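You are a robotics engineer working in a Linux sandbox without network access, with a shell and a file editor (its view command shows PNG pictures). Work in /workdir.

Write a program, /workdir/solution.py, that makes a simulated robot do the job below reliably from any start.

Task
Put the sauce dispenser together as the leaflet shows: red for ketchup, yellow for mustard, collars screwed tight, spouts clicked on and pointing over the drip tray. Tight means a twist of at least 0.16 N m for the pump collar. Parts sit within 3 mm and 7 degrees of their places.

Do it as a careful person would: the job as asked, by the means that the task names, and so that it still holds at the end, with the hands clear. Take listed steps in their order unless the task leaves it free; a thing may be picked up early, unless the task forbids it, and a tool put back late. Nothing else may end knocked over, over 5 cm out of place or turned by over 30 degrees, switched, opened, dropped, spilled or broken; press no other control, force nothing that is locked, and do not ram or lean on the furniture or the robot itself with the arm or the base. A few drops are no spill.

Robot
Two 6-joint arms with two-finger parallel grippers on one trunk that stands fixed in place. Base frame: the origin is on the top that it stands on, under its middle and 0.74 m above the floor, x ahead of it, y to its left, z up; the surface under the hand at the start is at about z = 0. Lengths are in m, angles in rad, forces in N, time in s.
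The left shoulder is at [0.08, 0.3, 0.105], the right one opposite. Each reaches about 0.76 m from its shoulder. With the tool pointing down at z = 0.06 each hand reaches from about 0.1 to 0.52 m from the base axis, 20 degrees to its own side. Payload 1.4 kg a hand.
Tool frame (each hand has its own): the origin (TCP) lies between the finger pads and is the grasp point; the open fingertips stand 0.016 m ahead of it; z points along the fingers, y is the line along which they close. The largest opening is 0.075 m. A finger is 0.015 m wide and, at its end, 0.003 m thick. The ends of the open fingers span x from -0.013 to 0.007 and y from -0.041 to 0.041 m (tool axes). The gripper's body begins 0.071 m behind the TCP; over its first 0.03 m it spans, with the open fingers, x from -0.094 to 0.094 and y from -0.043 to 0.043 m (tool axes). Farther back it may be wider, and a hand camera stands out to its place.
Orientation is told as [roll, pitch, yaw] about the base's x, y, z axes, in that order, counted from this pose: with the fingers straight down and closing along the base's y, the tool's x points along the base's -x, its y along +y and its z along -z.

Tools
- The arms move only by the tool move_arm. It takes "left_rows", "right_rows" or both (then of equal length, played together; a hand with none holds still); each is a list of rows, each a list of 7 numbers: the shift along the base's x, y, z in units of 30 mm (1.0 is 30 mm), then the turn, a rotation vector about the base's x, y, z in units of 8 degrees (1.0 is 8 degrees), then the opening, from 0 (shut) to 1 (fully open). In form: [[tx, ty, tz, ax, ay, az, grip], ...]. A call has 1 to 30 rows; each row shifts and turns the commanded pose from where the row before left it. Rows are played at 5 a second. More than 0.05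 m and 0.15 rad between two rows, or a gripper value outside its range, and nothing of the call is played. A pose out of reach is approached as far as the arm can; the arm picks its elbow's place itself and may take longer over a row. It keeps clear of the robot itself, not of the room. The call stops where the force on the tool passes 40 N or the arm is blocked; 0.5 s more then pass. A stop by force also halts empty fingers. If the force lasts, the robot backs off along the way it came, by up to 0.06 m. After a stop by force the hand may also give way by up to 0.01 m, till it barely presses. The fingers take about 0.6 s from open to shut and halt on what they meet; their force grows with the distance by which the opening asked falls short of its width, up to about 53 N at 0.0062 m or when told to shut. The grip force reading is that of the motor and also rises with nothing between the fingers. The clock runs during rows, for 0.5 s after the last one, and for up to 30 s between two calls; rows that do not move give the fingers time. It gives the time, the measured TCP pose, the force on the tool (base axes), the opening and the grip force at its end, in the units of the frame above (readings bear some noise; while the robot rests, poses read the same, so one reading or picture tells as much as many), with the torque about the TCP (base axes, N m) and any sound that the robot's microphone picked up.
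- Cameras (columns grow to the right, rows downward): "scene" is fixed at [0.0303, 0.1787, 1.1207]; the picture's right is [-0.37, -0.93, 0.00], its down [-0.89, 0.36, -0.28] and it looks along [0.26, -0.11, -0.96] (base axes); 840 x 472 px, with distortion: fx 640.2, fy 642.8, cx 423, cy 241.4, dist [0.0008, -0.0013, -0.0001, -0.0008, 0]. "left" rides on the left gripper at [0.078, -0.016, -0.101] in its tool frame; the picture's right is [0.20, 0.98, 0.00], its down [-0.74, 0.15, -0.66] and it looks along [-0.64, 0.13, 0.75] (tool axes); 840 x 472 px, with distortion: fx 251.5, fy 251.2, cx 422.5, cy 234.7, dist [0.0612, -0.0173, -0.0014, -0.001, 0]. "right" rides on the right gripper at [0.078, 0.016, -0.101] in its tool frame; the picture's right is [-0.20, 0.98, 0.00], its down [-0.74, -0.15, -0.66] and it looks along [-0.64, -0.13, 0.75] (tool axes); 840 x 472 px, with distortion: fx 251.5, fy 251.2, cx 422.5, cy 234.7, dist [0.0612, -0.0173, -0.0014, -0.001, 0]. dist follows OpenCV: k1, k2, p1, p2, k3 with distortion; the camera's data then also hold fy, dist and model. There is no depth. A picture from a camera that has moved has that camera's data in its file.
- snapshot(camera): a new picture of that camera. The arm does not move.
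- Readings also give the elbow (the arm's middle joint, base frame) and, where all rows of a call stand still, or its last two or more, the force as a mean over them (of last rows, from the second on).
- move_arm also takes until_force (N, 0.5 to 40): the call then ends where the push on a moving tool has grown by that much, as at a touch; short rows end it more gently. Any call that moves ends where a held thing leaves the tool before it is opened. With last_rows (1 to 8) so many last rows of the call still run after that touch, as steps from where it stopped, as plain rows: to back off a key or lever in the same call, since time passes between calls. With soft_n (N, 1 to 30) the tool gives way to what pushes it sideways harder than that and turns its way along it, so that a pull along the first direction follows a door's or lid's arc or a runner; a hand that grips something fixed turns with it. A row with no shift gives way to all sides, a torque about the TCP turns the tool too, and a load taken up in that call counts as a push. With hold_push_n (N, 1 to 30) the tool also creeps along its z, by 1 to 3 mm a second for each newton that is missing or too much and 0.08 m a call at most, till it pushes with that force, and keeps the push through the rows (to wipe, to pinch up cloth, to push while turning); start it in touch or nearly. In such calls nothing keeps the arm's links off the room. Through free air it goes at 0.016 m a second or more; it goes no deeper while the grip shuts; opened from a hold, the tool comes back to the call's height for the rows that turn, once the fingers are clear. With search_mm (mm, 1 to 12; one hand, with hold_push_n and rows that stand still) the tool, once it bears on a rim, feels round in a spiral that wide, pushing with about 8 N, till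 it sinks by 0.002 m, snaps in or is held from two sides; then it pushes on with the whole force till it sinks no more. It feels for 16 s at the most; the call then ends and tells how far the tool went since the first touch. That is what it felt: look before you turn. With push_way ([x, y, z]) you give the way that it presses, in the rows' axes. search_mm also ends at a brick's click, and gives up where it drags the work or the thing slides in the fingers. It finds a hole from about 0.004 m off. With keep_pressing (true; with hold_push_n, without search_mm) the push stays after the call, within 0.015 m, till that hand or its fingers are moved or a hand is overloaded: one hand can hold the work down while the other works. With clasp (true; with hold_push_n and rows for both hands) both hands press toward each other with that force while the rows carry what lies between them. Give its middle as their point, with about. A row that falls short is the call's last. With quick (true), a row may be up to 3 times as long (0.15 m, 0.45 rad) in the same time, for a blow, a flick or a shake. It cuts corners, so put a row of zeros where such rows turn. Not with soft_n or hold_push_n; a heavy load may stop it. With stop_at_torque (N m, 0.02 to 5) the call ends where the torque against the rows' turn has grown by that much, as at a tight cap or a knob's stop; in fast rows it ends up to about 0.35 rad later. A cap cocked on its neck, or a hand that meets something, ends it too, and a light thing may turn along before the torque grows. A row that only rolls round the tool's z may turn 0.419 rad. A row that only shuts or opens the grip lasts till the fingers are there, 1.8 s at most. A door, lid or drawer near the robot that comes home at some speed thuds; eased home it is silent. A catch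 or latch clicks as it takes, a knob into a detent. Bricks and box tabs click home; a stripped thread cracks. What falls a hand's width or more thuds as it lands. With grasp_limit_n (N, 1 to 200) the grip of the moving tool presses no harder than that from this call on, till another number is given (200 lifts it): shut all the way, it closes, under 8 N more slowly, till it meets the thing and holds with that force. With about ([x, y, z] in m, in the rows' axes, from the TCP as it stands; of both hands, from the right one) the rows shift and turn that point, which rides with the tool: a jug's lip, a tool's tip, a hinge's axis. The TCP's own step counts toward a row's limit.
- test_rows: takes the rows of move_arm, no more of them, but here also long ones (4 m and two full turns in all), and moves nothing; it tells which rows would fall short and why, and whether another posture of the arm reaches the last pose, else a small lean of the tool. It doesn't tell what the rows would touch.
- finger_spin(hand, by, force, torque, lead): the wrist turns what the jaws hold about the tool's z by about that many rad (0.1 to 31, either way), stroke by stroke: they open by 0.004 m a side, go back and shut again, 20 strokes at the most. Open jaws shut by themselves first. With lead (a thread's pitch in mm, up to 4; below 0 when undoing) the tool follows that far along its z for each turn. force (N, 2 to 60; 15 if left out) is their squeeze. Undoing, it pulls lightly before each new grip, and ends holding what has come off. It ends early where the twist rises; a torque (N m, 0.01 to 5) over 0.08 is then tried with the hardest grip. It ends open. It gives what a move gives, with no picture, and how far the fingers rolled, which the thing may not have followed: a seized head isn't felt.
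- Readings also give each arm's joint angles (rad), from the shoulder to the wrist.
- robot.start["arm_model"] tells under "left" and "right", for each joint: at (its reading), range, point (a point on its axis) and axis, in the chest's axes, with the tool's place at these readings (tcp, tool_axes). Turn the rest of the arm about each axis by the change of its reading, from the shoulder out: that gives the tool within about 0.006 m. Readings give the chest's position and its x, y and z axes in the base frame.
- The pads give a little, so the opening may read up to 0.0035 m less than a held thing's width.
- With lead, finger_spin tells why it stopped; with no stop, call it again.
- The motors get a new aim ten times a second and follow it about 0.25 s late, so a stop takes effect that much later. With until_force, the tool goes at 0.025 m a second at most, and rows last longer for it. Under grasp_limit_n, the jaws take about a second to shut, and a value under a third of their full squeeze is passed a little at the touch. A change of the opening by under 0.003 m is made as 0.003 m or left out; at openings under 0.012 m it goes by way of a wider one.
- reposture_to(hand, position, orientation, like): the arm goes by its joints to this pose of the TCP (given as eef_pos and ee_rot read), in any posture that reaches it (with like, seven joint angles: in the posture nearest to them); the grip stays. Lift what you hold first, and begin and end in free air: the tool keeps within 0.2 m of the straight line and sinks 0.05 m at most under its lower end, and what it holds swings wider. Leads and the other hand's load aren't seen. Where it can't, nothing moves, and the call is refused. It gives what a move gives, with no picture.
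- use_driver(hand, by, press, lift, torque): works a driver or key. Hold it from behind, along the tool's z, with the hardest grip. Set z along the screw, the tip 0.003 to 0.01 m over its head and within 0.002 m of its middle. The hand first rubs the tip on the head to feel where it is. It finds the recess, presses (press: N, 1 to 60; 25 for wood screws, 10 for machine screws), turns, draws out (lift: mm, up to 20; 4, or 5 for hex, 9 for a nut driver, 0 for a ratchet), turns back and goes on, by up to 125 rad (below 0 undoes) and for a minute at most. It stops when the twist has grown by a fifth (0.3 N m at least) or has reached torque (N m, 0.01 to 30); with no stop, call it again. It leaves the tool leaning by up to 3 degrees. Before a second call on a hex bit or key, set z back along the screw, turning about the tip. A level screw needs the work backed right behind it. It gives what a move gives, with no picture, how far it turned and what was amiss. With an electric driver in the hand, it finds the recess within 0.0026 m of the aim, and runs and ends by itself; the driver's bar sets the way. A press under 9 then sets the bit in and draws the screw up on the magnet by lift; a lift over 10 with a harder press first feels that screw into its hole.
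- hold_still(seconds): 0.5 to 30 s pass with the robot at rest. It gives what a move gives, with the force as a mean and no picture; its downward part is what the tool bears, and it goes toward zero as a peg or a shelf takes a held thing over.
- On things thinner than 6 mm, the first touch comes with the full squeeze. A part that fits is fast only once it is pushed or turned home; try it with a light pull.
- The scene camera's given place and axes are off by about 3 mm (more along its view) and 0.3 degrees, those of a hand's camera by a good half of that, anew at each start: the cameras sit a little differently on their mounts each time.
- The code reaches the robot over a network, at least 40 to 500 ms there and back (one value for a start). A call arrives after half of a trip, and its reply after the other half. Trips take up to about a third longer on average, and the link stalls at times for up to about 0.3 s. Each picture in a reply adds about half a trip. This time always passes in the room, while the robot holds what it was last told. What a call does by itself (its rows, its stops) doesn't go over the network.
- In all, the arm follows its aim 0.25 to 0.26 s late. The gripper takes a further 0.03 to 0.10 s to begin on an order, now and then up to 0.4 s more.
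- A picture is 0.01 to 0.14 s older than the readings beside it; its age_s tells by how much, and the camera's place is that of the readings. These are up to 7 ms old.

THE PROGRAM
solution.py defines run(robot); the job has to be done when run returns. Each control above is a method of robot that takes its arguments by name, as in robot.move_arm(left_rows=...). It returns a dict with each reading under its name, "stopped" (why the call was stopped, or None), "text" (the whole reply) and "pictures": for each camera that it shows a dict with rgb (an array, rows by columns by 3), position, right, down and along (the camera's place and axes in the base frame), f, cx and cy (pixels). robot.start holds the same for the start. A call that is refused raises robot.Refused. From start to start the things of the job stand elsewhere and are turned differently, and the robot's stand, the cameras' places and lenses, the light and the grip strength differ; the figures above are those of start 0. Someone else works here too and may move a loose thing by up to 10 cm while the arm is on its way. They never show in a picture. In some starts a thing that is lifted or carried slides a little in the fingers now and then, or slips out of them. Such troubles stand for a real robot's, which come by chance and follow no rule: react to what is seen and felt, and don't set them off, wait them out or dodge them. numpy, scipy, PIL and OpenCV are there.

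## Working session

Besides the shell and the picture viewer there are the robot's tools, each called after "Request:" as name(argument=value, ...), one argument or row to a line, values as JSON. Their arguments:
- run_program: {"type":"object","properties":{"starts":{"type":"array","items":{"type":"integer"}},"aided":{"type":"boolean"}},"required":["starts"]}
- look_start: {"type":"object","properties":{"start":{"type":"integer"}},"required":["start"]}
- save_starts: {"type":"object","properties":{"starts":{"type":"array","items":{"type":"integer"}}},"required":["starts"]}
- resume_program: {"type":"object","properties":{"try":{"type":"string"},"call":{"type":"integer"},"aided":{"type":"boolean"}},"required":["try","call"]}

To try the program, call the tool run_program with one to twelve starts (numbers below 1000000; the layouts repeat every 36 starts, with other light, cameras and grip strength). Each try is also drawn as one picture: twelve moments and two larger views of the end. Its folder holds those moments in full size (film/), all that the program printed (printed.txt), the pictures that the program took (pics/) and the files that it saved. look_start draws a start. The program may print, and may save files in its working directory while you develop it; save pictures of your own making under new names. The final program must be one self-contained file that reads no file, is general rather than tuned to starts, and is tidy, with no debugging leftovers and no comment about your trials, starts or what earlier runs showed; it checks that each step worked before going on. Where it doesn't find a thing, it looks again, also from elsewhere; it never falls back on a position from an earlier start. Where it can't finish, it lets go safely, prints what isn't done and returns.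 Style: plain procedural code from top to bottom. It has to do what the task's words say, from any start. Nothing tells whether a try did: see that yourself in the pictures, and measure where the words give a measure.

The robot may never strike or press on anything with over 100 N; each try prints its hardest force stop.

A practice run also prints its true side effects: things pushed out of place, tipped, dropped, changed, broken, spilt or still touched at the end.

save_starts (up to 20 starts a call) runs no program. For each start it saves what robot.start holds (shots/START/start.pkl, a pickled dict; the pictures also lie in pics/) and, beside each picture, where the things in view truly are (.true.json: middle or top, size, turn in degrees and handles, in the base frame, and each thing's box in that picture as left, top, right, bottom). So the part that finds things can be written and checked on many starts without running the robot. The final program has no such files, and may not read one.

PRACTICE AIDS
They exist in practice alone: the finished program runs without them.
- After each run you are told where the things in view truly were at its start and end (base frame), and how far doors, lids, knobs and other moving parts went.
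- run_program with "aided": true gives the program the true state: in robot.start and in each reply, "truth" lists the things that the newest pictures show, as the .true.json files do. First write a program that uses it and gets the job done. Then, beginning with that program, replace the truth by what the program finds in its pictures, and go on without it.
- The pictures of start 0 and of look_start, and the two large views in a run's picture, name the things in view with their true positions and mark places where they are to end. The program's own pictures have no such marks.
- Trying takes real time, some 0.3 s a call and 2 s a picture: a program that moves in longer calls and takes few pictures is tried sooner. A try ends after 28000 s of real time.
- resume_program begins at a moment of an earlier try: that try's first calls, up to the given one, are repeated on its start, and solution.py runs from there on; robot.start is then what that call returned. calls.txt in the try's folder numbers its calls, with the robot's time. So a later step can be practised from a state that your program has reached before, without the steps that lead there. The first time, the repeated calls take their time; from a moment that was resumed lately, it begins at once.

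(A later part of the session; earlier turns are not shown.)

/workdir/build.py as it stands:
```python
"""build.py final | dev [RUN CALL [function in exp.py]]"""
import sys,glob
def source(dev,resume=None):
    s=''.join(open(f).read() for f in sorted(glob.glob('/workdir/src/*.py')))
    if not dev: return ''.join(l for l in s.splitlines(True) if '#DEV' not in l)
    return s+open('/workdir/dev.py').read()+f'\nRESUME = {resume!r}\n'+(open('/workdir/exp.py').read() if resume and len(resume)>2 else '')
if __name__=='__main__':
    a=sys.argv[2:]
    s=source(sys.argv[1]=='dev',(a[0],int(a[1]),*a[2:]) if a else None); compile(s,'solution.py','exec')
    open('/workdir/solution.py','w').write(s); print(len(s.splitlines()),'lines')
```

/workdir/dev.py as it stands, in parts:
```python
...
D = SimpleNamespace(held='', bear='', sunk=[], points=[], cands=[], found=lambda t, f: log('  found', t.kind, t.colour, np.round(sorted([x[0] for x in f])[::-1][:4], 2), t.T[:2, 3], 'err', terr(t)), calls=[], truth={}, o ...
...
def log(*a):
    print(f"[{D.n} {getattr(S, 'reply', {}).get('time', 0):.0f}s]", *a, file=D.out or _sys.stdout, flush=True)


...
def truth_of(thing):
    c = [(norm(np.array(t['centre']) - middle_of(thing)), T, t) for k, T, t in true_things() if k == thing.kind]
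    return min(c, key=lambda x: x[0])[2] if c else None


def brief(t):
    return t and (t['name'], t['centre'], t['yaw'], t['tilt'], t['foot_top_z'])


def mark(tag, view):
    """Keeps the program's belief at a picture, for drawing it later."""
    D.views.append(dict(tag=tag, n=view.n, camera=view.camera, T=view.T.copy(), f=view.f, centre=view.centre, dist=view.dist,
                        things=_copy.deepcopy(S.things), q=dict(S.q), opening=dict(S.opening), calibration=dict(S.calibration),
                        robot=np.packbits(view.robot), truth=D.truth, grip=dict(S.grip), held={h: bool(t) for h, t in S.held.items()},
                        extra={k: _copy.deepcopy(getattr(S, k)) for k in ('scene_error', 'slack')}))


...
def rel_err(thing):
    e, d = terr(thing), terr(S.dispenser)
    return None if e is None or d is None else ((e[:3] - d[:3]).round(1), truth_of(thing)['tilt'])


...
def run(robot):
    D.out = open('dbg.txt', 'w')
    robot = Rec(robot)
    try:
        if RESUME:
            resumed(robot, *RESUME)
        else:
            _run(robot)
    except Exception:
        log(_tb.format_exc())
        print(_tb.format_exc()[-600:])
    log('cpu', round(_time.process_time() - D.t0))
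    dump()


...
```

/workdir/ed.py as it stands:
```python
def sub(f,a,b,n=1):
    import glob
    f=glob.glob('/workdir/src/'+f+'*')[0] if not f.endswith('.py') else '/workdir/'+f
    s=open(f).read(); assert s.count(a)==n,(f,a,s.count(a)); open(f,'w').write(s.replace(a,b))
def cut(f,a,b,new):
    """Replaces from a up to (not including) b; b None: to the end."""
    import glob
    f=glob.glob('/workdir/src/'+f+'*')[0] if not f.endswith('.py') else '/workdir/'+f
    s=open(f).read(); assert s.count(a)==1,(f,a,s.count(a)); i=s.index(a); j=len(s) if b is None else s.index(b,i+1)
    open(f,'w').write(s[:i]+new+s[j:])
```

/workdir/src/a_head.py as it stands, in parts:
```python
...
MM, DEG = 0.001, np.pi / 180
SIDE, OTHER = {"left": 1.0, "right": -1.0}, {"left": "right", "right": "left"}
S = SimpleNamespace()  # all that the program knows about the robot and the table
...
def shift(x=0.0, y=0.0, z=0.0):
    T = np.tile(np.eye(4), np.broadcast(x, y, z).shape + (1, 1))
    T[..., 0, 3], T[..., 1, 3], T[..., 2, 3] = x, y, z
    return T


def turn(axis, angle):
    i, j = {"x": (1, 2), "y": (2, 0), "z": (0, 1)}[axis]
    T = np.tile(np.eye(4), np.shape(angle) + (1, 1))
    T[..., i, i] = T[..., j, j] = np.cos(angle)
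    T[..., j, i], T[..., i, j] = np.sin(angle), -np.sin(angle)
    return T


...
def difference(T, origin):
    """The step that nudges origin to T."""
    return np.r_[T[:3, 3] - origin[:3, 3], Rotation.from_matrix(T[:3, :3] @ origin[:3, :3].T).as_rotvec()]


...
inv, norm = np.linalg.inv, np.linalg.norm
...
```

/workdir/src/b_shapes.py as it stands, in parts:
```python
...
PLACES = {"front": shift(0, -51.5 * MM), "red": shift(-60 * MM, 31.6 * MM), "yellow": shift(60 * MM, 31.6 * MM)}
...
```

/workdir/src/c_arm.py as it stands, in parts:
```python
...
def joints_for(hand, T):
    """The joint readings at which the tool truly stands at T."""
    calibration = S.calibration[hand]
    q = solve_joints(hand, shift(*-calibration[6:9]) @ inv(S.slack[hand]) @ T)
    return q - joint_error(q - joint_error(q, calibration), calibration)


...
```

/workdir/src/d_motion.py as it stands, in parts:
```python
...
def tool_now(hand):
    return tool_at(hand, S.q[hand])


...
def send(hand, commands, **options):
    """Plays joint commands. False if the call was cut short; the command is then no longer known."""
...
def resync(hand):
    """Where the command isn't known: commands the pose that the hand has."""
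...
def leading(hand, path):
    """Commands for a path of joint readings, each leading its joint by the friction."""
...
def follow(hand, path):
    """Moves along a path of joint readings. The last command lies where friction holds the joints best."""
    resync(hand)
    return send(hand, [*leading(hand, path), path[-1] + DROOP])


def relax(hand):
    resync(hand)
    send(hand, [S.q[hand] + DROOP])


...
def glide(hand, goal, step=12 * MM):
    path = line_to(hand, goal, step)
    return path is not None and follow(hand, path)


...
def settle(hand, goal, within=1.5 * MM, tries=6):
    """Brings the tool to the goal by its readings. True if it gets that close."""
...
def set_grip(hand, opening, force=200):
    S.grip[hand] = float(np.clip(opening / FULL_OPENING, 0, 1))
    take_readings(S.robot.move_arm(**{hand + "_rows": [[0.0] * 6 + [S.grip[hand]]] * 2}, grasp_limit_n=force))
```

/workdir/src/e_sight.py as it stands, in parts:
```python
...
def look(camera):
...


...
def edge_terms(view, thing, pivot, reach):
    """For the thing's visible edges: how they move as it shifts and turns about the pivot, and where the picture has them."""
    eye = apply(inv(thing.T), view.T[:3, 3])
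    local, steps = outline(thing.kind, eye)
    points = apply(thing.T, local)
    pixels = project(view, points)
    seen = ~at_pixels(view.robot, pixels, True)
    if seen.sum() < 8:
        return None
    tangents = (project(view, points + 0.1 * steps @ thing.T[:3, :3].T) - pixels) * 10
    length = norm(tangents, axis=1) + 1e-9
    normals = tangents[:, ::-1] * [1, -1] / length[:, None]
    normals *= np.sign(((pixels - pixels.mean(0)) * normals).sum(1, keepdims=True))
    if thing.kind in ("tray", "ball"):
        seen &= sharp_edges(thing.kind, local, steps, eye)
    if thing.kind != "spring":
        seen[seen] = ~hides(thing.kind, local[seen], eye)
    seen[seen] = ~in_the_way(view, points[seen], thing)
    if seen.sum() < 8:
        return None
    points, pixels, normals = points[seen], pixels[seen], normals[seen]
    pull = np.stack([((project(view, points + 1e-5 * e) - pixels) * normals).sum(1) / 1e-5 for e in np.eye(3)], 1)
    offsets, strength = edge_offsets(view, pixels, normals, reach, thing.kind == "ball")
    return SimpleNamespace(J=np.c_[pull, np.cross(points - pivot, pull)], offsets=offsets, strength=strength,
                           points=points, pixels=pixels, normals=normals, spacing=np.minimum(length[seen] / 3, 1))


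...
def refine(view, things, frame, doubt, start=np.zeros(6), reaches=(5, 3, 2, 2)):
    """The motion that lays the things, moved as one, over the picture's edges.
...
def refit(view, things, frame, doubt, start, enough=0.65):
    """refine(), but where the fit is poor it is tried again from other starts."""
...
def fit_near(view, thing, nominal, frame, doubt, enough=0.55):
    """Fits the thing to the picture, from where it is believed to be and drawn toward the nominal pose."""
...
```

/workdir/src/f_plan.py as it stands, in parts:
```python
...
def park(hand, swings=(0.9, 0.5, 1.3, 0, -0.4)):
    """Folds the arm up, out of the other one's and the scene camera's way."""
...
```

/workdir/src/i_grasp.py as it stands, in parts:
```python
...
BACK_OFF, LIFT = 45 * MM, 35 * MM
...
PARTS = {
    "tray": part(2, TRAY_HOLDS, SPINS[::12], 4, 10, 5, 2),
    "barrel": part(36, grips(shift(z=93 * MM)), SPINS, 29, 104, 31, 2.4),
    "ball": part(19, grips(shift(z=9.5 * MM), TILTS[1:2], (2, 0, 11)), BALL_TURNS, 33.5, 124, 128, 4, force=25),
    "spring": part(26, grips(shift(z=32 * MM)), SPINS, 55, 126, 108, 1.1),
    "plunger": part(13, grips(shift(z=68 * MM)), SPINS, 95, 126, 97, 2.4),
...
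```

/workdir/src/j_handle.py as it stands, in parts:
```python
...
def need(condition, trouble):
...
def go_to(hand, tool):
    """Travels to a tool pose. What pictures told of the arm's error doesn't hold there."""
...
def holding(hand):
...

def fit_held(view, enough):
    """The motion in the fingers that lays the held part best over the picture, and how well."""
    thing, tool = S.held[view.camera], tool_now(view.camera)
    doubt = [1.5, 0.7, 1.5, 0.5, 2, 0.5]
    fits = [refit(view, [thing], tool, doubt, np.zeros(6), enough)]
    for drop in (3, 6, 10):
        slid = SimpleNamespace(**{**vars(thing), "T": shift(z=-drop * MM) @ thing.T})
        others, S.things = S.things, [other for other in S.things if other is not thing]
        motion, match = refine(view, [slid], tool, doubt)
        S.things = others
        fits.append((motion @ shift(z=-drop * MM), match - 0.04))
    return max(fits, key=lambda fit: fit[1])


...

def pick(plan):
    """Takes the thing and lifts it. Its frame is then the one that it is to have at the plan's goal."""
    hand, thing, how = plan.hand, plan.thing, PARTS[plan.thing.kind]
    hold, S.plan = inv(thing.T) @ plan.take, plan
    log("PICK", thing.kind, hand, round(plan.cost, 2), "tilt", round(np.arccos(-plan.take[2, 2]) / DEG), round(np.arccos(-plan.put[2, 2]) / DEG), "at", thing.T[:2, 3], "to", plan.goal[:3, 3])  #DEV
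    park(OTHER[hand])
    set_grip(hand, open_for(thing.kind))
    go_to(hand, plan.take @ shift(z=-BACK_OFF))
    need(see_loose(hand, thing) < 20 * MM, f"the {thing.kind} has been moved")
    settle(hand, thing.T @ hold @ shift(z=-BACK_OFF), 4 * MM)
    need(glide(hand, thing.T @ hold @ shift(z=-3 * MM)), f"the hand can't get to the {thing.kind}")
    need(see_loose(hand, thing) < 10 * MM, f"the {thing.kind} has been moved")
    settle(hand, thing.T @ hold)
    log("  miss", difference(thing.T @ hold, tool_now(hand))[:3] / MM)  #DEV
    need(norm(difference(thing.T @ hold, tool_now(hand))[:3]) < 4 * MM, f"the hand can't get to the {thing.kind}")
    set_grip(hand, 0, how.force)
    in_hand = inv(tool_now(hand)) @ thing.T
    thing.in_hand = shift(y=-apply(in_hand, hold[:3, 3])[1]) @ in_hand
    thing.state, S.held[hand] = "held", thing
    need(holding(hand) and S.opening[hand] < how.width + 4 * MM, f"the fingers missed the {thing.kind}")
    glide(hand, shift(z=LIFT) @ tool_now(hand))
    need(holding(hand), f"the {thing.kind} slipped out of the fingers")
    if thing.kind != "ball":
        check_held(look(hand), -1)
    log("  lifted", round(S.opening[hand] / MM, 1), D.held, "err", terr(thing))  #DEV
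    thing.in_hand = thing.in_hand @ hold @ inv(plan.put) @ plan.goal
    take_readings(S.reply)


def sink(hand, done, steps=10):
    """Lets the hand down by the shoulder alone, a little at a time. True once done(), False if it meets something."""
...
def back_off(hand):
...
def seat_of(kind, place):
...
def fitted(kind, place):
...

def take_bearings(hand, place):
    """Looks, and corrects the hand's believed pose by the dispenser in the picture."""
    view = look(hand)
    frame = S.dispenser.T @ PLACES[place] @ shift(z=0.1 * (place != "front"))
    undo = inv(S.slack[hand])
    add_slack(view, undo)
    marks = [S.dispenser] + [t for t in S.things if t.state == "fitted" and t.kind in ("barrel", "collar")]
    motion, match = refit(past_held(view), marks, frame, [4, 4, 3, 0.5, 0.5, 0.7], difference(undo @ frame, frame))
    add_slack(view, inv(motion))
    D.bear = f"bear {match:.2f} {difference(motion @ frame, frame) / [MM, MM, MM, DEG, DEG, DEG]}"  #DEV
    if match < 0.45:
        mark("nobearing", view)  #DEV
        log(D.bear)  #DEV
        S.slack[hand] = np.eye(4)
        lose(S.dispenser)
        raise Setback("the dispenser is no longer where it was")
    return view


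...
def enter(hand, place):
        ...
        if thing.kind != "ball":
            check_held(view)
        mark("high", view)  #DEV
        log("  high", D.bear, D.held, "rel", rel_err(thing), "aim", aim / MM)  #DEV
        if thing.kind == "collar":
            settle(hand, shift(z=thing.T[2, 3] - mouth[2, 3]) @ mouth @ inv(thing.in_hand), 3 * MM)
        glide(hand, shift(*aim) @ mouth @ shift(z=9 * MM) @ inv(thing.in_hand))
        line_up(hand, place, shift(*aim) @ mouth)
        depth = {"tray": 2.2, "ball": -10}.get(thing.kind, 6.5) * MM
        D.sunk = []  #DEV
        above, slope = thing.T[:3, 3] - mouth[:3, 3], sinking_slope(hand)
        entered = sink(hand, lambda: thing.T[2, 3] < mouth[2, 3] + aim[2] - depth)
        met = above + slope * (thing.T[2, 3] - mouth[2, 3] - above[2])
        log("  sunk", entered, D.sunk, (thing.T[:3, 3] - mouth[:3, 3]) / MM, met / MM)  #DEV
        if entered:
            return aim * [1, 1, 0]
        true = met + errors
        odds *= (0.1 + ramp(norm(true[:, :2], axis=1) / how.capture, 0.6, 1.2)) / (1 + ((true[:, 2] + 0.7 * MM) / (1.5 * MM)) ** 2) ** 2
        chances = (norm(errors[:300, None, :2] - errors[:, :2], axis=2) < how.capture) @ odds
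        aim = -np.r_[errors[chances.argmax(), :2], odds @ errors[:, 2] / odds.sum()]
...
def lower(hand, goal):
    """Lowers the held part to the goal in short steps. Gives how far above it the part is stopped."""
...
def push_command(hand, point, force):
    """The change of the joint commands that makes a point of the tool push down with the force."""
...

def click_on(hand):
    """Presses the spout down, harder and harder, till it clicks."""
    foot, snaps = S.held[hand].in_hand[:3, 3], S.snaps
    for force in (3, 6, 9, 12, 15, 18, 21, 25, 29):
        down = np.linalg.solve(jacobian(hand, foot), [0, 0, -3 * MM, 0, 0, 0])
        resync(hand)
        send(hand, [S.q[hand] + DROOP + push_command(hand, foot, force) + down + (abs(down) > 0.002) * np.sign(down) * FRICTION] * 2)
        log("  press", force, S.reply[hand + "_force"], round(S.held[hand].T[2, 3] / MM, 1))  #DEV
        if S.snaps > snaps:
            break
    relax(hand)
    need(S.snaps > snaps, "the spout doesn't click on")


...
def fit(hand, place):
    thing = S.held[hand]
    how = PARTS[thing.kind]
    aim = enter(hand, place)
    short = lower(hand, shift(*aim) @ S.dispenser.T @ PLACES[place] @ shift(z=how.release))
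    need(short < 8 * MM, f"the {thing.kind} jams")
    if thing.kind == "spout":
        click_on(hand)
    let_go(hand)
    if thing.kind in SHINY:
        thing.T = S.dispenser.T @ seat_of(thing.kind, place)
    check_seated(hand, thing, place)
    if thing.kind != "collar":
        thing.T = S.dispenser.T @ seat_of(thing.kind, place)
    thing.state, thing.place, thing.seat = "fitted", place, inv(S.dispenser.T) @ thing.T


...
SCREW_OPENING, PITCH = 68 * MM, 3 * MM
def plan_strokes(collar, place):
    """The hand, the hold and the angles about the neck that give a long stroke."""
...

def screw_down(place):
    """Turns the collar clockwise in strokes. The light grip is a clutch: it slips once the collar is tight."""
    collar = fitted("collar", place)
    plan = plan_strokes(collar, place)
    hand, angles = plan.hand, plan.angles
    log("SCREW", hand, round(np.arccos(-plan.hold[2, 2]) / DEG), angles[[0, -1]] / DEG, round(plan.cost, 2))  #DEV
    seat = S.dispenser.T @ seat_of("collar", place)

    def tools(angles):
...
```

View /workdir/v/a.png

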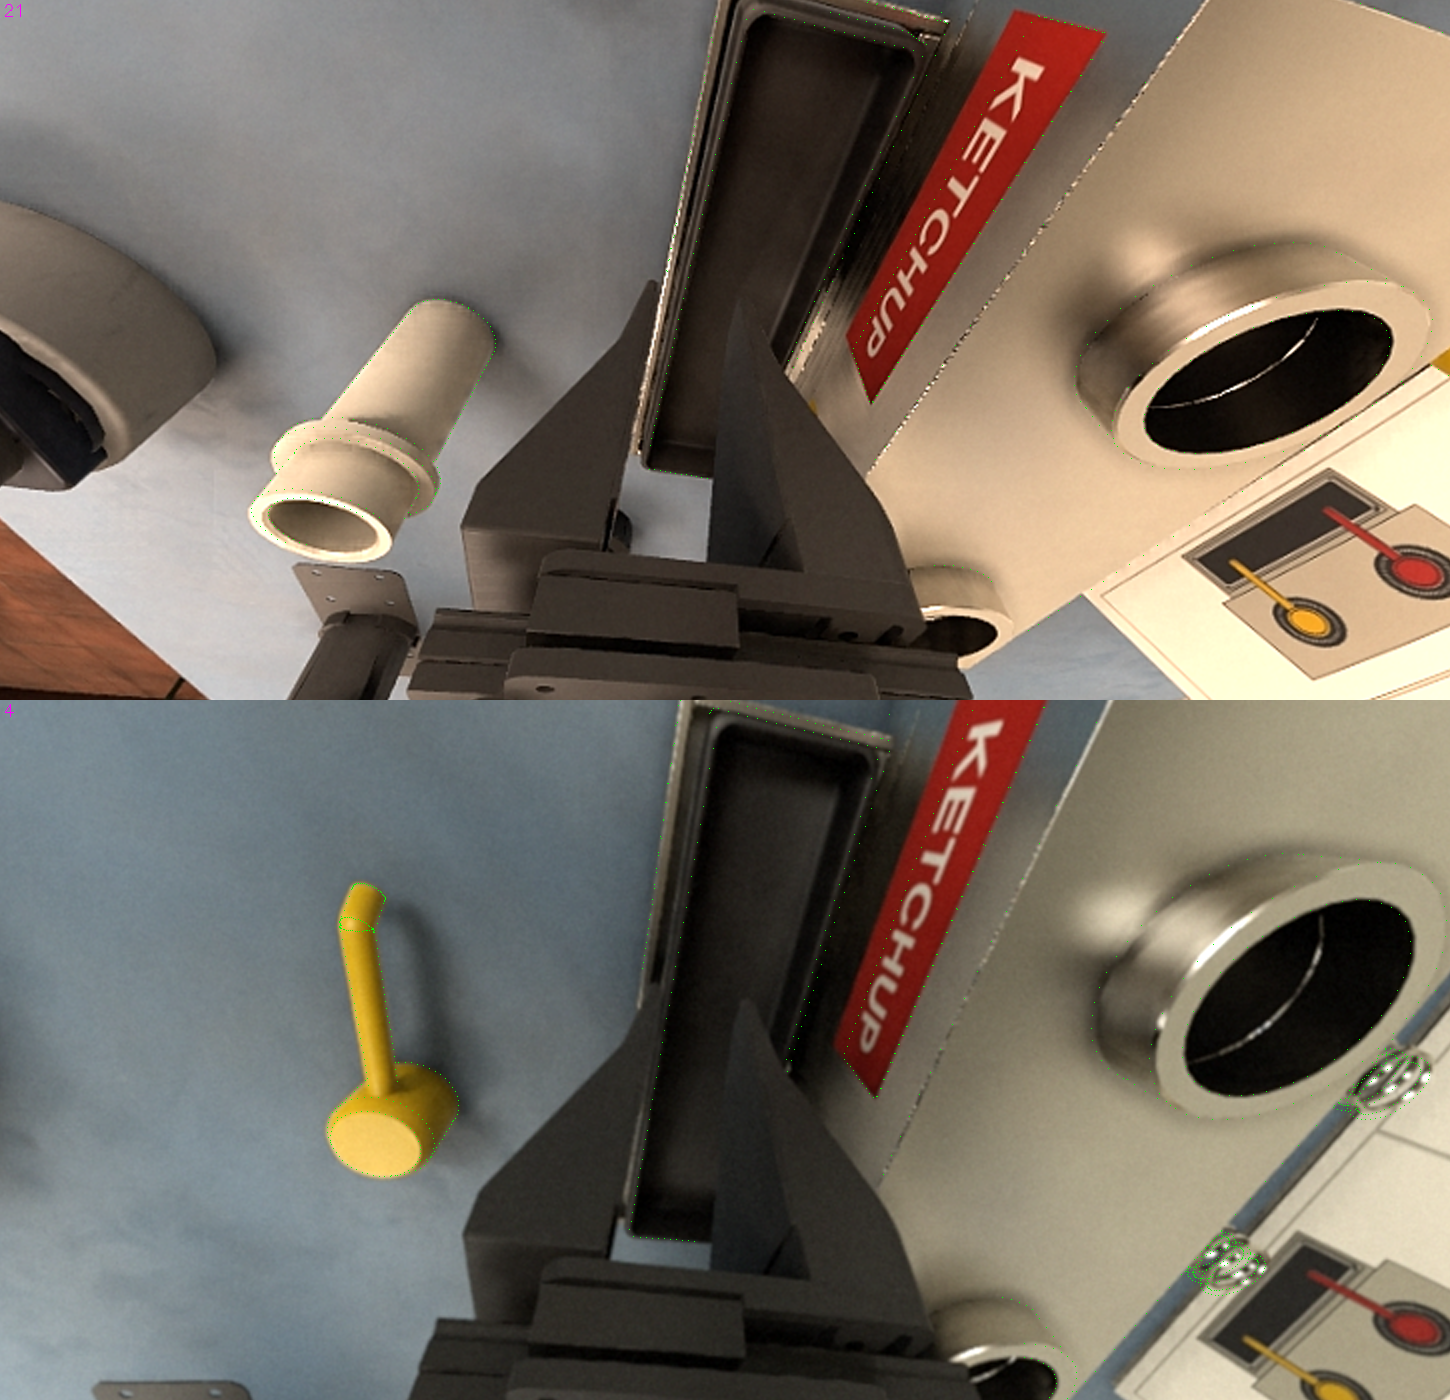

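```bash
cd /workdir && cat > t.py <<'EOF'
from ed import *
cut('j','def fit_held(view, enough):','def pick(plan):','''def fit_held(view):
    """The pose near the believed one that lays the held part best over the picture, and how well it does."""
    thing, tool = S.held[view.camera], tool_now(view.camera)
    believed, doubt, fits = thing.T, [1.5, 0.7, 1.5, 0.5, 2, 0.5], []
    for drop in (0, 3, 6, 10):
        thing.T = shift(z=-drop * MM) @ believed
        motion, match = refit(view, [thing], tool, doubt, np.zeros(6), 0 if drop else 0.5)
        fits.append((motion @ thing.T, match - (0.04 if drop else 0)))
    thing.T = believed
    return max(fits, key=lambda fit: fit[1])


def check_held(view, just_lifted=False):
    """Measures how the part sits in the fingers. Later on, it counts as slid only if that fits the picture clearly better."""
    thing, tool = S.held[view.camera], tool_now(view.camera)
    need(holding(view.camera), f"the {thing.kind} slipped out of the fingers")
    before = refine(view, [thing], tool, [0.3] * 6, reaches=(2, 2))[1]
    for gain in (-1 if just_lifted else 0.1, 0.04, 0.04):
        T, match = fit_held(view)
        D.held = f"held {before:.2f} {match:.2f} {difference(T @ inv(thing.in_hand), tool) / [MM, MM, MM, DEG, DEG, DEG]}" if gain != 0.04 else D.held  #DEV
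        if match < before + gain:
            break
        log("    slid?", round(before, 2), round(match, 2), difference(T, thing.T) / [MM, MM, MM, DEG, DEG, DEG]) if gain > 0 else mark("held", view)  #DEV
        thing.T, thing.in_hand, before = T, inv(tool) @ T, match
    need(before > 0.3, f"the {thing.kind} doesn't sit in the fingers as it should")


''')
sub('j','check_held(look(hand), -1)','check_held(look(hand), just_lifted=True)')
sub('j','''        depth = {"tray": 2.2, "ball": -10}.get(thing.kind, 6.5) * MM
''','''        if thing.kind in ("tray", "ball"):
            return aim
''')
sub('j','mouth[2, 3] + aim[2] - depth)','mouth[2, 3] + aim[2] - 6.5 * MM)')
sub('j','def click_on(hand):','''def rub_in(hand):
    """Lets the tray down, loosens the grip so that it can lie flat, and rubs it round till it has dropped into its recess."""
    tray = S.held[hand]
    D.sunk = []  #DEV
    sink(hand, lambda: tray.T[2, 3] < PARTS["tray"].seat - 2 * MM)
    log("  sunk", D.sunk, tray.T[2, 3] / MM, rel_err(tray))  #DEV
    set_grip(hand, 0, 4)
    size, angle = np.sin(np.linspace(0, np.pi, 56)), np.arange(56) * 2 * np.pi / 8
    middle = shift(*tray.T[:3, 3])
    moves = shift(5 * MM * size * np.cos(angle), 5 * MM * size * np.sin(angle), -2 * MM) @ middle @ turn("z", 1.5 * DEG * size * np.sin(0.4 * angle))
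    resync(hand)
    send(hand, leading(hand, joints_for(hand, moves @ inv(middle) @ tool_now(hand))) + push_command(hand, np.zeros(3), 2))
    log("  rubbed", (tray.T[:3, 3] - middle[:3, 3]) / MM, S.reply[hand + "_force"])  #DEV
    relax(hand)


def click_on(hand):''')
sub('j','''    short = lower(hand, shift(*aim) @ S.dispenser.T @ PLACES[place] @ shift(z=how.release))
    need(short < 8 * MM, f"the {thing.kind} jams")
''','''    if thing.kind == "tray":
        rub_in(hand)
    else:
        need(lower(hand, shift(*aim) @ S.dispenser.T @ PLACES[place] @ shift(z=how.release)) < 8 * MM, f"the {thing.kind} jams")
''')
sub('j','def take_bearings(hand, place):','def take_bearings(hand, place, but=None):')
sub('j','t.kind in ("barrel", "collar")]','t.kind in ("barrel", "collar") and t is not but]')
cut('j','def screw_down(place):',None,'''def is_tight(hand, hold):
    """Twists the collar with a firm grip and about 0.5 N m. True if it doesn't give way."""
    set_grip(hand, 0, 35)
    for _ in range(4):
        before = tool_now(hand)
        neck = shift(*(before @ inv(hold))[:3, 3])
        resync(hand)
        if not send(hand, leading(hand, joints_for(hand, neck @ turn("z", [-0.065]) @ inv(neck) @ before))):
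            break
        gave, twist = -difference(tool_now(hand), before)[5], S.reply[hand + "_torque"][2]
        log("  twist", round(gave, 3), twist)  #DEV
        if gave < 0.008 and twist > 0.42:
            return True
        if gave > 0.045:
            break
    return False


def screw_down(place):
    """Turns the collar clockwise in strokes. The light grip is a clutch: it slips rather than strip the thread."""
    collar = fitted("collar", place)
    plan = plan_strokes(collar, place)
    hand, angles = plan.hand, plan.angles
    log("SCREW", hand, round(np.arccos(-plan.hold[2, 2]) / DEG), angles[[0, -1]] / DEG, round(plan.cost, 2))  #DEV
    seat = S.dispenser.T @ seat_of("collar", place)

    def upright():
        return shift(z=max(collar.T[2, 3] - seat[2, 3], 0)) @ seat

    def tools(angles):
        return upright() @ turn("z", angles) @ plan.hold

    def measure():
        view = take_bearings(hand, place, collar)
        match = fit_near(view, collar, upright(), upright(), [0.5, 0.5, 2, 1, 1, 0.01])
        collar.seat = inv(S.dispenser.T) @ collar.T
        mark("screw", view)  #DEV
        log("  collar", round(match, 2), round((collar.T[2, 3] - seat[2, 3]) / MM, 1), D.bear[:9], brief(truth_of(collar)))  #DEV
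        need(match > 0.35, "the collar can't be seen on its neck")
        return collar.T[2, 3] - seat[2, 3]

    park(OTHER[hand])
    set_grip(hand, SCREW_OPENING)
    half = len(angles) // 2
    go_to(hand, tools(angles[half]) @ shift(z=-BACK_OFF))
    measure()
    need(glide(hand, tools(angles[half])), "the hand can't get to the collar")
    back, smooth, tight = angles[half:], True, False
    for stroke in range(int(2000 * DEG / np.ptp(angles))):
        follow(hand, joints_for(hand, tools(back[1::2])))
        if stroke % 3 == 0:
            settle(hand, tools(angles[-1]), 3 * MM)
            measure()
        settle(hand, tools(angles[-1]), 1.5 * MM)
        set_grip(hand, 0, 12)
        need(abs(S.opening[hand] - PARTS["collar"].width) < 5 * MM, "the fingers missed the collar")
        if not smooth or collar.T[2, 3] - seat[2, 3] < 2.5 * MM:
            tight = is_tight(hand, plan.hold)
            if tight:
                break
            set_grip(hand, 0, 12)
        resync(hand)
        smooth = send(hand, leading(hand, joints_for(hand, tools(angles[-2::-1]))) + push_command(hand, np.zeros(3), 3))
        smooth = smooth and S.reply[hand + "_torque"][2] < 0.2
        log("  stroke", round(S.reply[hand + "_grasp_force"], 1), S.reply[hand + "_torque"], S.reply[hand + "_force"])  #DEV
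        relax(hand)
        set_grip(hand, SCREW_OPENING)
        collar.T, back = shift(z=-PITCH * np.ptp(angles) / (2 * np.pi)) @ collar.T, angles
    relax(hand)
    set_grip(hand, SCREW_OPENING)
    follow(hand, joints_for(hand, tools(angles[-2:half - 1:-1] if tight else angles[1:half + 1])))
    back_off(hand)
    need(tight and measure() < 4 * MM, "the collar isn't screwed down tight")
    collar.T, collar.seat = seat, seat_of("collar", place)
''')
sub('dev.py',"    log('cpu', round(_time.process_time() - D.t0))","    log('cpu', round(_time.process_time() - D.t0), 'rss', __import__('resource').getrusage(0).ru_maxrss // 1000)")
EOF
python3 t.py; python3 build.py dev; cat > st.sh <<'EOF'
#!/bin/bash
# st.sh RUNPREFIX : one line per start
for d in runs/$1_*; do
  echo "$(basename $d) $(tail -n1 $d/dbg.txt | cut -c1-40) done $(grep -c DONE $d/dbg.txt) | $(grep 'SETBACK\|Error' $d/dbg.txt | sed -E 's/^\[([0-9]+) [0-9]+s\] SETBACK (the )?/\1 /' | cut -c1-42 | head -${2:-8} | tr '\n' ';')"
done
EOF
chmod +x st.sh
```

```text
2058 lines
```

Request:
run_program(
  starts=[1,2,5,6,8,9,10,21],
  aided=true,
)

```text
start 1: the program ran to its end; ended at 331 s after 217 calls; force stops 0; side effects: none; picture: runs/021_start1/film.png
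truly, at the start (base frame, m): sauce dispenser middle [0.203, -0.05, 0.052], turned 3.0 degrees; drip tray middle [0.489, 0.21, 0.011], turned -96.0 degrees; pump barrel middle [0.4, -0.025, 0.049], turned -90.0 degrees; valve ball middle [0.473, -0.127, 0.01], turned 130.0 degrees; pump spring middle [0.21, 0.142, 0.02], turned -147.0 degrees; pump plunger middle [0.318, -0.433, 0.04], turned -14.0 degrees; pump barrel middle [0.484, 0.025, 0.049], turned 82.0 degrees; valve ball middle [0.392, -0.307, 0.01], turned 149.0 degrees; pump spring middle [0.513, -0.06, 0.02], turned 76.0 degrees; pump plunger middle [0.413, 0.087, 0.04], turned -171.0 degrees; pump spout middle [0.335, 0.185, 0.015], turned 62.0 degrees; pump collar middle [0.395, -0.125, 0.02], turned 44.0 degrees; pump spout middle [0.198, -0.236, 0.015], turned -32.0 degrees; ball rest middle [0.43, -0.31, 0.007], turned -90.0 degrees; leaflet middle [0.658, -0.066, 0.133], turned -91.0 degrees; utensil crock middle [0.69, 0.58, 0.085], turned -94.0 degrees
truly, at the end (base frame, m): sauce dispenser middle [0.203, -0.05, 0.052], turned 3.0 degrees; drip tray middle [0.205, -0.1, 0.015], turned 3.0 degrees; pump barrel middle [0.141, -0.023, 0.078], turned -58.0 degrees; valve ball middle [0.142, -0.022, 0.043], turned -151.0 degrees; pump spring middle [0.211, 0.144, 0.02], turned -146.0 degrees; pump plunger middle [0.318, -0.433, 0.04], turned -14.0 degrees; pump barrel middle [0.262, -0.015, 0.078], turned 41.0 degrees; valve ball middle [0.392, -0.307, 0.01], turned 149.0 degrees; pump spring middle [0.513, -0.058, 0.02], turned 75.0 degrees; pump plunger middle [0.413, 0.087, 0.04], turned -171.0 degrees; pump collar middle [0.173, 0.383, 0.02], turned 145.0 degrees; pump spout middle [0.335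, 0.185, 0.015], turned 62.0 degrees; pump collar middle [0.395, -0.125, 0.02], turned 44.0 degrees; pump spout middle [0.198, -0.236, 0.015], turned -32.0 degrees; ball rest middle [0.43, -0.31, 0.007], turned -90.0 degrees
Setback: the ball is no longer where it was
Setback: the ball is no longer where it was
Setback: the ball is no longer where it was
Setback: the ball is no longer where it was
Setback: the ball is no longer where it was
Setback: the ball is no longer where it was
Not done: ball (yellow), spring (red), spring (yellow), plunger (red), plunger (yellow), collar (red), tighten (red), collar (yellow), tighten (yellow), spout (red), spout (yellow)

start 2: the program ran to its end; ended at 179 s after 118 calls; force stops 0; side effects: sw drip is still touched; picture: runs/021_start2/film.png
truly, at the start (base frame, m): sauce dispenser middle [0.273, 0.333, 0.052], turned -92.0 degrees; drip tray middle [0.326, 0.67, 0.011], turned 89.0 degrees; pump barrel middle [0.428, 0.368, 0.049], turned 97.0 degrees; valve ball middle [0.385, -0.064, 0.01], turned 117.0 degrees; pump spring middle [0.29, 0.519, 0.02], turned -116.0 degrees; pump plunger middle [0.146, 0.418, 0.04], turned 174.0 degrees; pump barrel middle [0.47, -0.003, 0.049], turned -79.0 degrees; valve ball middle [0.28, 0.135, 0.01], turned -170.0 degrees; pump spring middle [0.402, 0.237, 0.02], turned 176.0 degrees; pump plunger middle [0.371, 0.514, 0.04], turned -26.0 degrees; pump collar middle [0.025, 0.561, 0.02], turned 24.0 degrees; pump spout middle [0.091, 0.704, 0.015], turned -69.0 degrees; pump collar middle [0.313, -0.066, 0.02], turned 34.0 degrees; pump spout middle [0.073, 0.146, 0.015], turned -114.0 degrees; leaflet middle [0.623, 0.328, 0.133], turned -90.0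 degrees; yellow mustard refill middle [0.63, -0.3, 0.13], turned -85.0 degrees
truly, at the end (base frame, m): sauce dispenser middle [0.273, 0.333, 0.052], turned -92.0 degrees; drip tray middle [0.224, 0.345, 0.044], turned 88.0 degrees; pump barrel middle [0.428, 0.368, 0.049], turned 97.0 degrees; valve ball middle [0.385, -0.064, 0.01], turned 117.0 degrees; pump spring middle [0.29, 0.519, 0.02], turned -116.0 degrees; pump plunger middle [0.146, 0.418, 0.04], turned 174.0 degrees; pump barrel middle [0.47, -0.003, 0.049], turned -79.0 degrees; pump spring middle [0.402, 0.237, 0.02], turned 176.0 degrees; pump plunger middle [0.371, 0.514, 0.04], turned -26.0 degrees; pump collar middle [0.025, 0.561, 0.02], turned 24.0 degrees; pump spout middle [0.091, 0.704, 0.015], turned -69.0 degrees; pump collar middle [0.313, -0.066, 0.02], turned 34.0 degrees; pump spout middle [0.073, 0.146, 0.015], turned -114.0 degrees; ball rest middle [0.38, 0.04, 0.007], turned -90.0 degrees; leaflet middle [0.623, 0.328, 0.133], turned -90.0 degrees
Setback: the tray is no longer where it was
Setback: the tray has been moved
Setback: the tray has been moved
Setback: the tray has been moved
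Setback: no free way for the arm
  r = _umath_linalg.det(a, signature=signature)
rm/_rotation.pyx", line 1159, in scipy.spatial.transform._rotation.Rotation.from_matrix
    u, s, vh = gufunc(a, signature=signature)
               ~~~~~~^^^^^^^^^^^^^^^^^^^^^^^^
    raise LinAlgError("SVD did not converge")
numpy.linalg.LinAlgError: SVD did not converge

start 5: the program ran to its end; ended at 262 s after 203 calls; force stops 0; side effects: none; picture: runs/021_start5/film.png
truly, at the start (base frame, m): sauce dispenser middle [0.375, 0.015, 0.052], turned -89.0 degrees; drip tray middle [0.485, 0.363, 0.011], turned -168.0 degrees; pump barrel middle [0.249, 0.229, 0.049], turned -66.0 degrees; valve ball middle [0.475, -0.147, 0.01], turned -148.0 degrees; pump spring middle [0.481, 0.272, 0.02], turned -44.0 degrees; pump plunger middle [0.267, -0.263, 0.04], turned 170.0 degrees; pump barrel middle [0.38, -0.176, 0.049], turned 31.0 degrees; valve ball middle [0.527, 0.049, 0.01], turned -119.0 degrees; pump spring middle [0.252, -0.039, 0.02], turned -98.0 degrees; pump plunger middle [0.172, 0.153, 0.04], turned -47.0 degrees; pump collar middle [0.424, 0.198, 0.02], turned -176.0 degrees; pump spout middle [0.519, 0.131, 0.015], turned 2.0 degrees; pump collar middle [0.277, -0.397, 0.02], turned -173.0 degrees; pump spout middle [0.523, -0.033, 0.015], turned 0.0 degrees; ball rest middle [0.48, -0.26, 0.007], turned -90.0 degrees; leaflet middle [0.686, 0.05, 0.133], turned -86.0 degrees
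truly, at the end (base frame, m): sauce dispenser middle [0.375, 0.015, 0.052], turned -89.0 degrees; drip tray middle [0.323, 0.014, 0.015], turned 91.0 degrees; pump barrel middle [0.404, 0.076, 0.078], turned -115.0 degrees; pump spring middle [0.481, 0.272, 0.02], turned -44.0 degrees; pump plunger middle [0.267, -0.263, 0.04], turned 170.0 degrees; pump barrel middle [0.407, -0.045, 0.078], turned 48.0 degrees; valve ball middle [0.527, 0.049, 0.01], turned -119.0 degrees; pump spring middle [0.252, -0.039, 0.02], turned -98.0 degrees; pump plunger middle [0.172, 0.153, 0.04], turned -47.0 degrees; pump collar middle [0.424, 0.198, 0.02], turned -176.0 degrees; pump spout middle [0.519, 0.131, 0.015], turned 2.0 degrees; pump collar middle [0.277, -0.397, 0.02], turned -173.0 degrees; pump spout middle [0.523, -0.033, 0.015], turned 0.0 degrees
Setback: no hand can reach the ball
Setback: no hand can reach the ball
Setback: no hand can reach the ball
Setback: no hand can reach the ball
Setback: no hand can reach the ball
Setback: no hand can reach the ball
Not done: ball (yellow), spring (red), spring (yellow), plunger (red), plunger (yellow), collar (red), tighten (red), collar (yellow), tighten (yellow), spout (red), spout (yellow)

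start 6: the program ran to its end; ended at 387 s after 325 calls; force stops 0; side effects: sw ball0 on the floor; picture: runs/021_start6/film.png
truly, at the start (base frame, m): sauce dispenser middle [0.246, 0.048, 0.052], turned -173.0 degrees; drip tray middle [0.407, 0.357, 0.011], turned -90.0 degrees; pump barrel middle [0.289, 0.331, 0.049], turned 150.0 degrees; valve ball middle [0.476, -0.208, 0.01], turned -18.0 degrees; pump spring middle [0.5, 0.231, 0.02], turned -82.0 degrees; pump plunger middle [0.521, -0.065, 0.04], turned -33.0 degrees; pump barrel middle [0.444, 0.125, 0.049], turned -75.0 degrees; valve ball middle [0.488, -0.163, 0.01], turned -6.0 degrees; pump spring middle [0.195, -0.115, 0.02], turned 40.0 degrees; pump plunger middle [0.146, 0.209, 0.04], turned -164.0 degrees; pump collar middle [0.196, 0.44, 0.02], turned -6.0 degrees; pump spout middle [0.287, 0.248, 0.015], turned -99.0 degrees; pump collar middle [0.344, -0.093, 0.02], turned -175.0 degrees; pump spout middle [0.313, -0.322, 0.015], turned -44.0 degrees; ball rest middle [0.43, -0.21, 0.007], turned -90.0 degrees; leaflet middle [0.659, 0.154, 0.133], turned -92.0 degrees
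truly, at the end (base frame, m): sauce dispenser middle [0.246, 0.048, 0.052], turned -174.0 degrees; drip tray middle [0.241, 0.1, 0.015], turned -174.0 degrees; pump barrel middle [0.31, 0.023, 0.078], turned 65.0 degrees; pump spring middle [0.5, 0.231, 0.02], turned -82.0 degrees; pump plunger middle [0.521, -0.065, 0.04], turned -33.0 degrees; pump barrel middle [0.19, 0.01, 0.078], turned -128.0 degrees; pump spring middle [0.195, -0.115, 0.02], turned 40.0 degrees; pump plunger middle [0.146, 0.209, 0.04], turned -164.0 degrees; pump collar middle [0.196, 0.44, 0.02], turned -6.0 degrees; pump spout middle [0.287, 0.248, 0.015], turned -99.0 degrees; pump collar middle [0.344, -0.093, 0.02], turned -175.0 degrees; pump spout middle [0.313, -0.322, 0.015], turned -44.0 degrees
Setback: the tray slipped out of the fingers
Setback: the hand can't get to the ball
Setback: the fingers missed the ball
Setback: the ball can't be lined up
Setback: the ball is no longer where it was
Setback: no hand can reach the ball
Setback: no hand can reach the ball
Setback: no hand can reach the ball
Setback: no hand can reach the ball
Setback: no hand can reach the ball
Not done: ball (yellow), spring (red), spring (yellow), plunger (red), plunger (yellow), collar (red), tighten (red), collar (yellow), tighten (yellow), spout (red), spout (yellow)

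start 8: the program ran to its end; ended at 1551 s after 1173 calls; force stops 0; side effects: none; picture: runs/021_start8/film.png
truly, at the start (base frame, m): sauce dispenser middle [0.288, 0.055, 0.052], turned 176.0 degrees; drip tray middle [0.59, 0.48, 0.011], turned -167.0 degrees; pump barrel middle [0.524, 0.17, 0.049], turned 18.0 degrees; valve ball middle [0.319, -0.265, 0.01], turned 60.0 degrees; pump spring middle [0.331, 0.403, 0.02], turned -91.0 degrees; pump plunger middle [0.561, -0.066, 0.04], turned -101.0 degrees; pump barrel middle [0.388, -0.242, 0.049], turned -22.0 degrees; valve ball middle [0.483, -0.279, 0.01], turned -173.0 degrees; pump spring middle [0.201, -0.08, 0.02], turned -140.0 degrees; pump plunger middle [0.469, 0.228, 0.04], turned 178.0 degrees; pump collar middle [0.246, 0.393, 0.02], turned -24.0 degrees; pump spout middle [0.166, 0.222, 0.015], turned 6.0 degrees; pump collar middle [0.384, -0.136, 0.02], turned -5.0 degrees; pump spout middle [0.489, 0.019, 0.015], turned 53.0 degrees; ball rest middle [0.48, -0.16, 0.007], turned -90.0 degrees; leaflet middle [0.703, 0.171, 0.133], turned -90.0 degrees
truly, at the end (base frame, m): sauce dispenser middle [0.288, 0.055, 0.052], turned 176.0 degrees; drip tray middle [0.289, 0.108, 0.015], turned 176.0 degrees; pump plunger middle [0.346, 0.02, 0.135], turned -108.0 degrees; pump plunger middle [0.226, 0.027, 0.135], turned -142.0 degrees; pump collar middle [0.226, 0.027, 0.112], turned -163.0 degrees; pump spout middle [0.166, 0.222, 0.015], turned 6.0 degrees; pump collar middle [0.346, 0.02, 0.112], turned 6.0 degrees; pump spout middle [0.489, 0.019, 0.015], turned 53.0 degrees
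Setback: the barrel has been moved
Setback: no free way for the arm
Setback: the plunger can't be lined up
Setback: the hand can't get to the plunger
Setback: the hand can't get to the plunger
Setback: the plunger can't be lined up
Setback: the hand can't get to the plunger
Setback: the hand can't get to the spout
Setback: the hand can't get to the spout
Setback: the hand can't get to the spout
Setback: no free way for the arm
Setback: the hand can't get to the spout
Setback: the hand can't get to the spout
Not done: spout (red), spout (yellow)

start 9: the program ran to its end; ended at 470 s after 235 calls; force stops 0; side effects: none; picture: runs/021_start9/film.png
truly, at the start (base frame, m): sauce dispenser middle [0.344, 0.056, 0.052], turned 14.0 degrees; drip tray middle [0.566, 0.318, 0.011], turned -75.0 degrees; pump barrel middle [0.15, 0.141, 0.049], turned -152.0 degrees; valve ball middle [0.33, -0.265, 0.01], turned 40.0 degrees; pump spring middle [0.36, 0.223, 0.02], turned 6.0 degrees; pump plunger middle [0.45, -0.177, 0.04], turned -121.0 degrees; pump barrel middle [0.526, 0.085, 0.049], turned -111.0 degrees; valve ball middle [0.263, -0.237, 0.01], turned -92.0 degrees; pump spring middle [0.504, 0.019, 0.02], turned -3.0 degrees; pump plunger middle [0.266, 0.311, 0.04], turned 129.0 degrees; pump collar middle [0.441, 0.283, 0.02], turned 165.0 degrees; pump spout middle [0.274, 0.416, 0.015], turned -173.0 degrees; pump collar middle [0.531, -0.103, 0.02], turned 55.0 degrees; pump spout middle [0.281, -0.155, 0.015], turned 27.0 degrees; ball rest middle [0.48, -0.26, 0.007], turned -90.0 degrees; leaflet middle [0.699, -0.022, 0.133], turned -88.0 degrees
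truly, at the end (base frame, m): sauce dispenser middle [0.344, 0.056, 0.052], turned 14.0 degrees; drip tray middle [0.354, 0.007, 0.015], turned 14.0 degrees; pump barrel middle [0.278, 0.072, 0.078], turned -168.0 degrees; valve ball middle [0.33, -0.265, 0.01], turned 40.0 degrees; pump spring middle [0.36, 0.223, 0.02], turned 6.0 degrees; pump plunger middle [0.45, -0.177, 0.04], turned -121.0 degrees; pump barrel middle [0.551, 0.123, 0.021], turned -43.0 degrees; valve ball middle [0.263, -0.237, 0.01], turned -92.0 degrees; pump spring middle [0.504, 0.019, 0.02], turned -3.0 degrees; pump plunger middle [0.266, 0.311, 0.04], turned 129.0 degrees; pump collar middle [0.441, 0.283, 0.02], turned 165.0 degrees; pump spout middle [0.274, 0.416, 0.015], turned -173.0 degrees; pump collar middle [0.531, -0.103, 0.02], turned 55.0 degrees; pump spout middle [0.281, -0.155, 0.015], turned 27.0 degrees
Setback: the tray has been moved
Setback: the tray has been moved
Setback: the barrel slipped out of the fingers
Setback: the barrel is no longer where it was
Setback: the barrel is nowhere to be seen
Setback: the barrel is no longer where it was
Setback: the barrel is nowhere to be seen
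Setback: the barrel is nowhere to be seen
Not done: barrel (yellow), ball (red), ball (yellow), spring (red), spring (yellow), plunger (red), plunger (yellow), collar (red), tighten (red), collar (yellow), tighten (yellow), spout (red), spout (yellow)

start 10: the program ran to its end; ended at 1432 s after 1033 calls; force stops 0; side effects: none; picture: runs/021_start10/film.png
truly, at the start (base frame, m): sauce dispenser middle [0.303, 0.05, 0.052], turned -178.0 degrees; drip tray middle [0.519, 0.19, 0.011], turned -96.0 degrees; pump barrel middle [0.48, 0.028, 0.049], turned 20.0 degrees; valve ball middle [0.527, -0.142, 0.01], turned -170.0 degrees; pump spring middle [0.336, 0.281, 0.02], turned -175.0 degrees; pump plunger middle [0.548, -0.263, 0.04], turned 65.0 degrees; pump barrel middle [0.465, -0.131, 0.049], turned -110.0 degrees; valve ball middle [0.236, -0.185, 0.01], turned -29.0 degrees; pump spring middle [0.559, -0.069, 0.02], turned -20.0 degrees; pump plunger middle [0.36, 0.333, 0.04], turned 44.0 degrees; pump collar middle [0.533, 0.435, 0.02], turned 53.0 degrees; pump spout middle [0.236, 0.228, 0.015], turned 165.0 degrees; pump collar middle [0.367, -0.253, 0.02], turned -113.0 degrees; pump spout middle [0.406, -0.452, 0.015], turned 106.0 degrees; ball rest middle [0.48, -0.26, 0.007], turned -90.0 degrees; leaflet middle [0.702, 0.061, 0.133], turned -89.0 degrees
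truly, at the end (base frame, m): sauce dispenser middle [0.303, 0.05, 0.052], turned -178.0 degrees; drip tray middle [0.3, 0.103, 0.015], turned -178.0 degrees; pump plunger middle [0.364, 0.02, 0.135], turned 110.0 degrees; pump plunger middle [0.246, 0.023, 0.135], turned -11.0 degrees; pump collar middle [0.245, 0.022, 0.128], turned -16.0 degrees; pump spout middle [0.236, 0.228, 0.015], turned 165.0 degrees; pump collar middle [0.364, 0.02, 0.112], turned -73.0 degrees; pump spout middle [0.406, -0.452, 0.015], turned 106.0 degrees
Setback: the spring won't go into its place
Setback: the collar can't be seen on its neck
Setback: the collar can't be seen on its neck
Setback: the fingers missed the collar
Setback: the collar can't be seen on its neck
Setback: the collar can't be seen on its neck
Setback: the collar can't be seen on its neck
Not done: tighten (yellow), spout (red), spout (yellow)

start 21: the program ran to its end; ended at 1249 s after 1173 calls; force stops 0; side effects: sw barrel0 is still touched; picture: runs/021_start21/film.png
truly, at the start (base frame, m): sauce dispenser middle [0.317, 0.068, 0.052], turned -91.0 degrees; drip tray middle [0.469, 0.403, 0.011], turned 102.0 degrees; pump barrel middle [0.15, 0.023, 0.049], turned -12.0 degrees; valve ball middle [0.448, -0.044, 0.01], turned 118.0 degrees; pump spring middle [0.192, 0.181, 0.02], turned 172.0 degrees; pump plunger middle [0.323, -0.182, 0.04], turned -66.0 degrees; pump barrel middle [0.408, -0.111, 0.049], turned -60.0 degrees; valve ball middle [0.515, -0.234, 0.01], turned -29.0 degrees; pump spring middle [0.439, 0.239, 0.02], turned 16.0 degrees; pump plunger middle [0.444, 0.13, 0.04], turned -131.0 degrees; pump collar middle [0.138, 0.42, 0.02], turned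 -161.0 degrees; pump spout middle [0.25, 0.293, 0.015], turned 177.0 degrees; pump collar middle [0.217, -0.119, 0.02], turned 94.0 degrees; pump spout middle [0.462, -0.323, 0.015], turned 95.0 degrees; ball rest middle [0.43, -0.21, 0.007], turned -90.0 degrees; leaflet middle [0.658, 0.093, 0.133], turned -92.0 degrees
truly, at the end (base frame, m): sauce dispenser middle [0.318, 0.068, 0.052], turned -91.0 degrees; drip tray middle [0.263, 0.07, 0.019], turned 90.0 degrees; pump barrel middle [0.183, 0.468, 0.266], turned 76.0 degrees; pump plunger middle [0.154, 0.435, 0.304], turned -8.0 degrees; pump barrel middle [0.348, 0.009, 0.078], turned -56.0 degrees; pump plunger middle [0.348, 0.009, 0.135], turned -146.0 degrees; pump collar middle [0.138, 0.42, 0.02], turned -161.0 degrees; pump spout middle [0.25, 0.293, 0.015], turned 177.0 degrees; pump collar middle [0.268, 0.128, 0.047], turned 1.0 degrees; pump spout middle [0.462, -0.323, 0.015], turned 95.0 degrees; ball rest middle [0.43, -0.21, 0.007], turned -90.0 degrees
Setback: the spring won't go into its place
Setback: the spring won't go into its place
Setback: the spring won't go into its place
Setback: the spring won't go into its place
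Setback: the collar can't be seen on its neck
Setback: the fingers missed the collar
Setback: the fingers missed the collar
Setback: the fingers missed the collar
Setback: the fingers missed the collar
Setback: the fingers missed the collar
Not done: tighten (red), collar (yellow), tighten (yellow), spout (red), spout (yellow)
```

```bash
cd /workdir; ./st.sh 021
```

```text
021_start1 [217 331s] cpu 26 rss 418 done 4 | 166 ball is no longer where it was;172 ball is no longer where it was;180 ball is no longer where it was;191 ball is no longer where it was;208 ball is no longer where it was;216 ball is no longer where it was;
021_start10 [1033 1432s] cpu 45 rss 418 done 12 | 379 spring won't go into its place;1001 collar can't be seen on its neck;1004 collar can't be seen on its neck;1021 fingers missed the collar;1026 collar can't be seen on its neck;1029 collar can't be seen on its neck;1032 collar can't be seen on its neck;
021_start2 [118 179s] cpu 21 rss 419 done 0 | 38 tray is no longer where it was;42 tray has been moved;46 tray has been moved;53 tray has been moved;67 no free way for the arm;    raise LinAlgError("SVD did not converg;numpy.linalg.LinAlgError: SVD did not conv;
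021_start21 [1173 1249s] cpu 54 rss 466 done 10 | 329 spring won't go into its place;510 spring won't go into its place;687 spring won't go into its place;862 spring won't go into its place;1104 collar can't be seen on its neck;1118 fingers missed the collar;1131 fingers missed the collar;1144 fingers missed the collar;
021_start5 [203 262s] cpu 24 rss 419 done 4 | 197 no hand can reach the ball;198 no hand can reach the ball;199 no hand can reach the ball;200 no hand can reach the ball;201 no hand can reach the ball;202 no hand can reach the ball;
021_start6 [325 387s] cpu 27 rss 418 done 4 | 42 tray slipped out of the fingers;165 hand can't get to the ball;181 fingers missed the ball;241 ball can't be lined up;319 ball is no longer where it was;320 no hand can reach the ball;321 no hand can reach the ball;322 no hand can reach the ball;
021_start8 [1173 1550s] cpu 53 rss 418 done 13 | 138 barrel has been moved;335 no free way for the arm;516 plunger can't be lined up;550 hand can't get to the plunger;570 hand can't get to the plunger;633 plunger can't be lined up;666 hand can't get to the plunger;1088 hand can't get to the spout;
021_start9 [235 470s] cpu 25 rss 418 done 2 | 36 tray has been moved;40 tray has been moved;162 barrel slipped out of the fingers;176 barrel is no longer where it was;191 barrel is nowhere to be seen;202 barrel is no longer where it was;218 barrel is nowhere to be seen;234 barrel is nowhere to be seen;
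```

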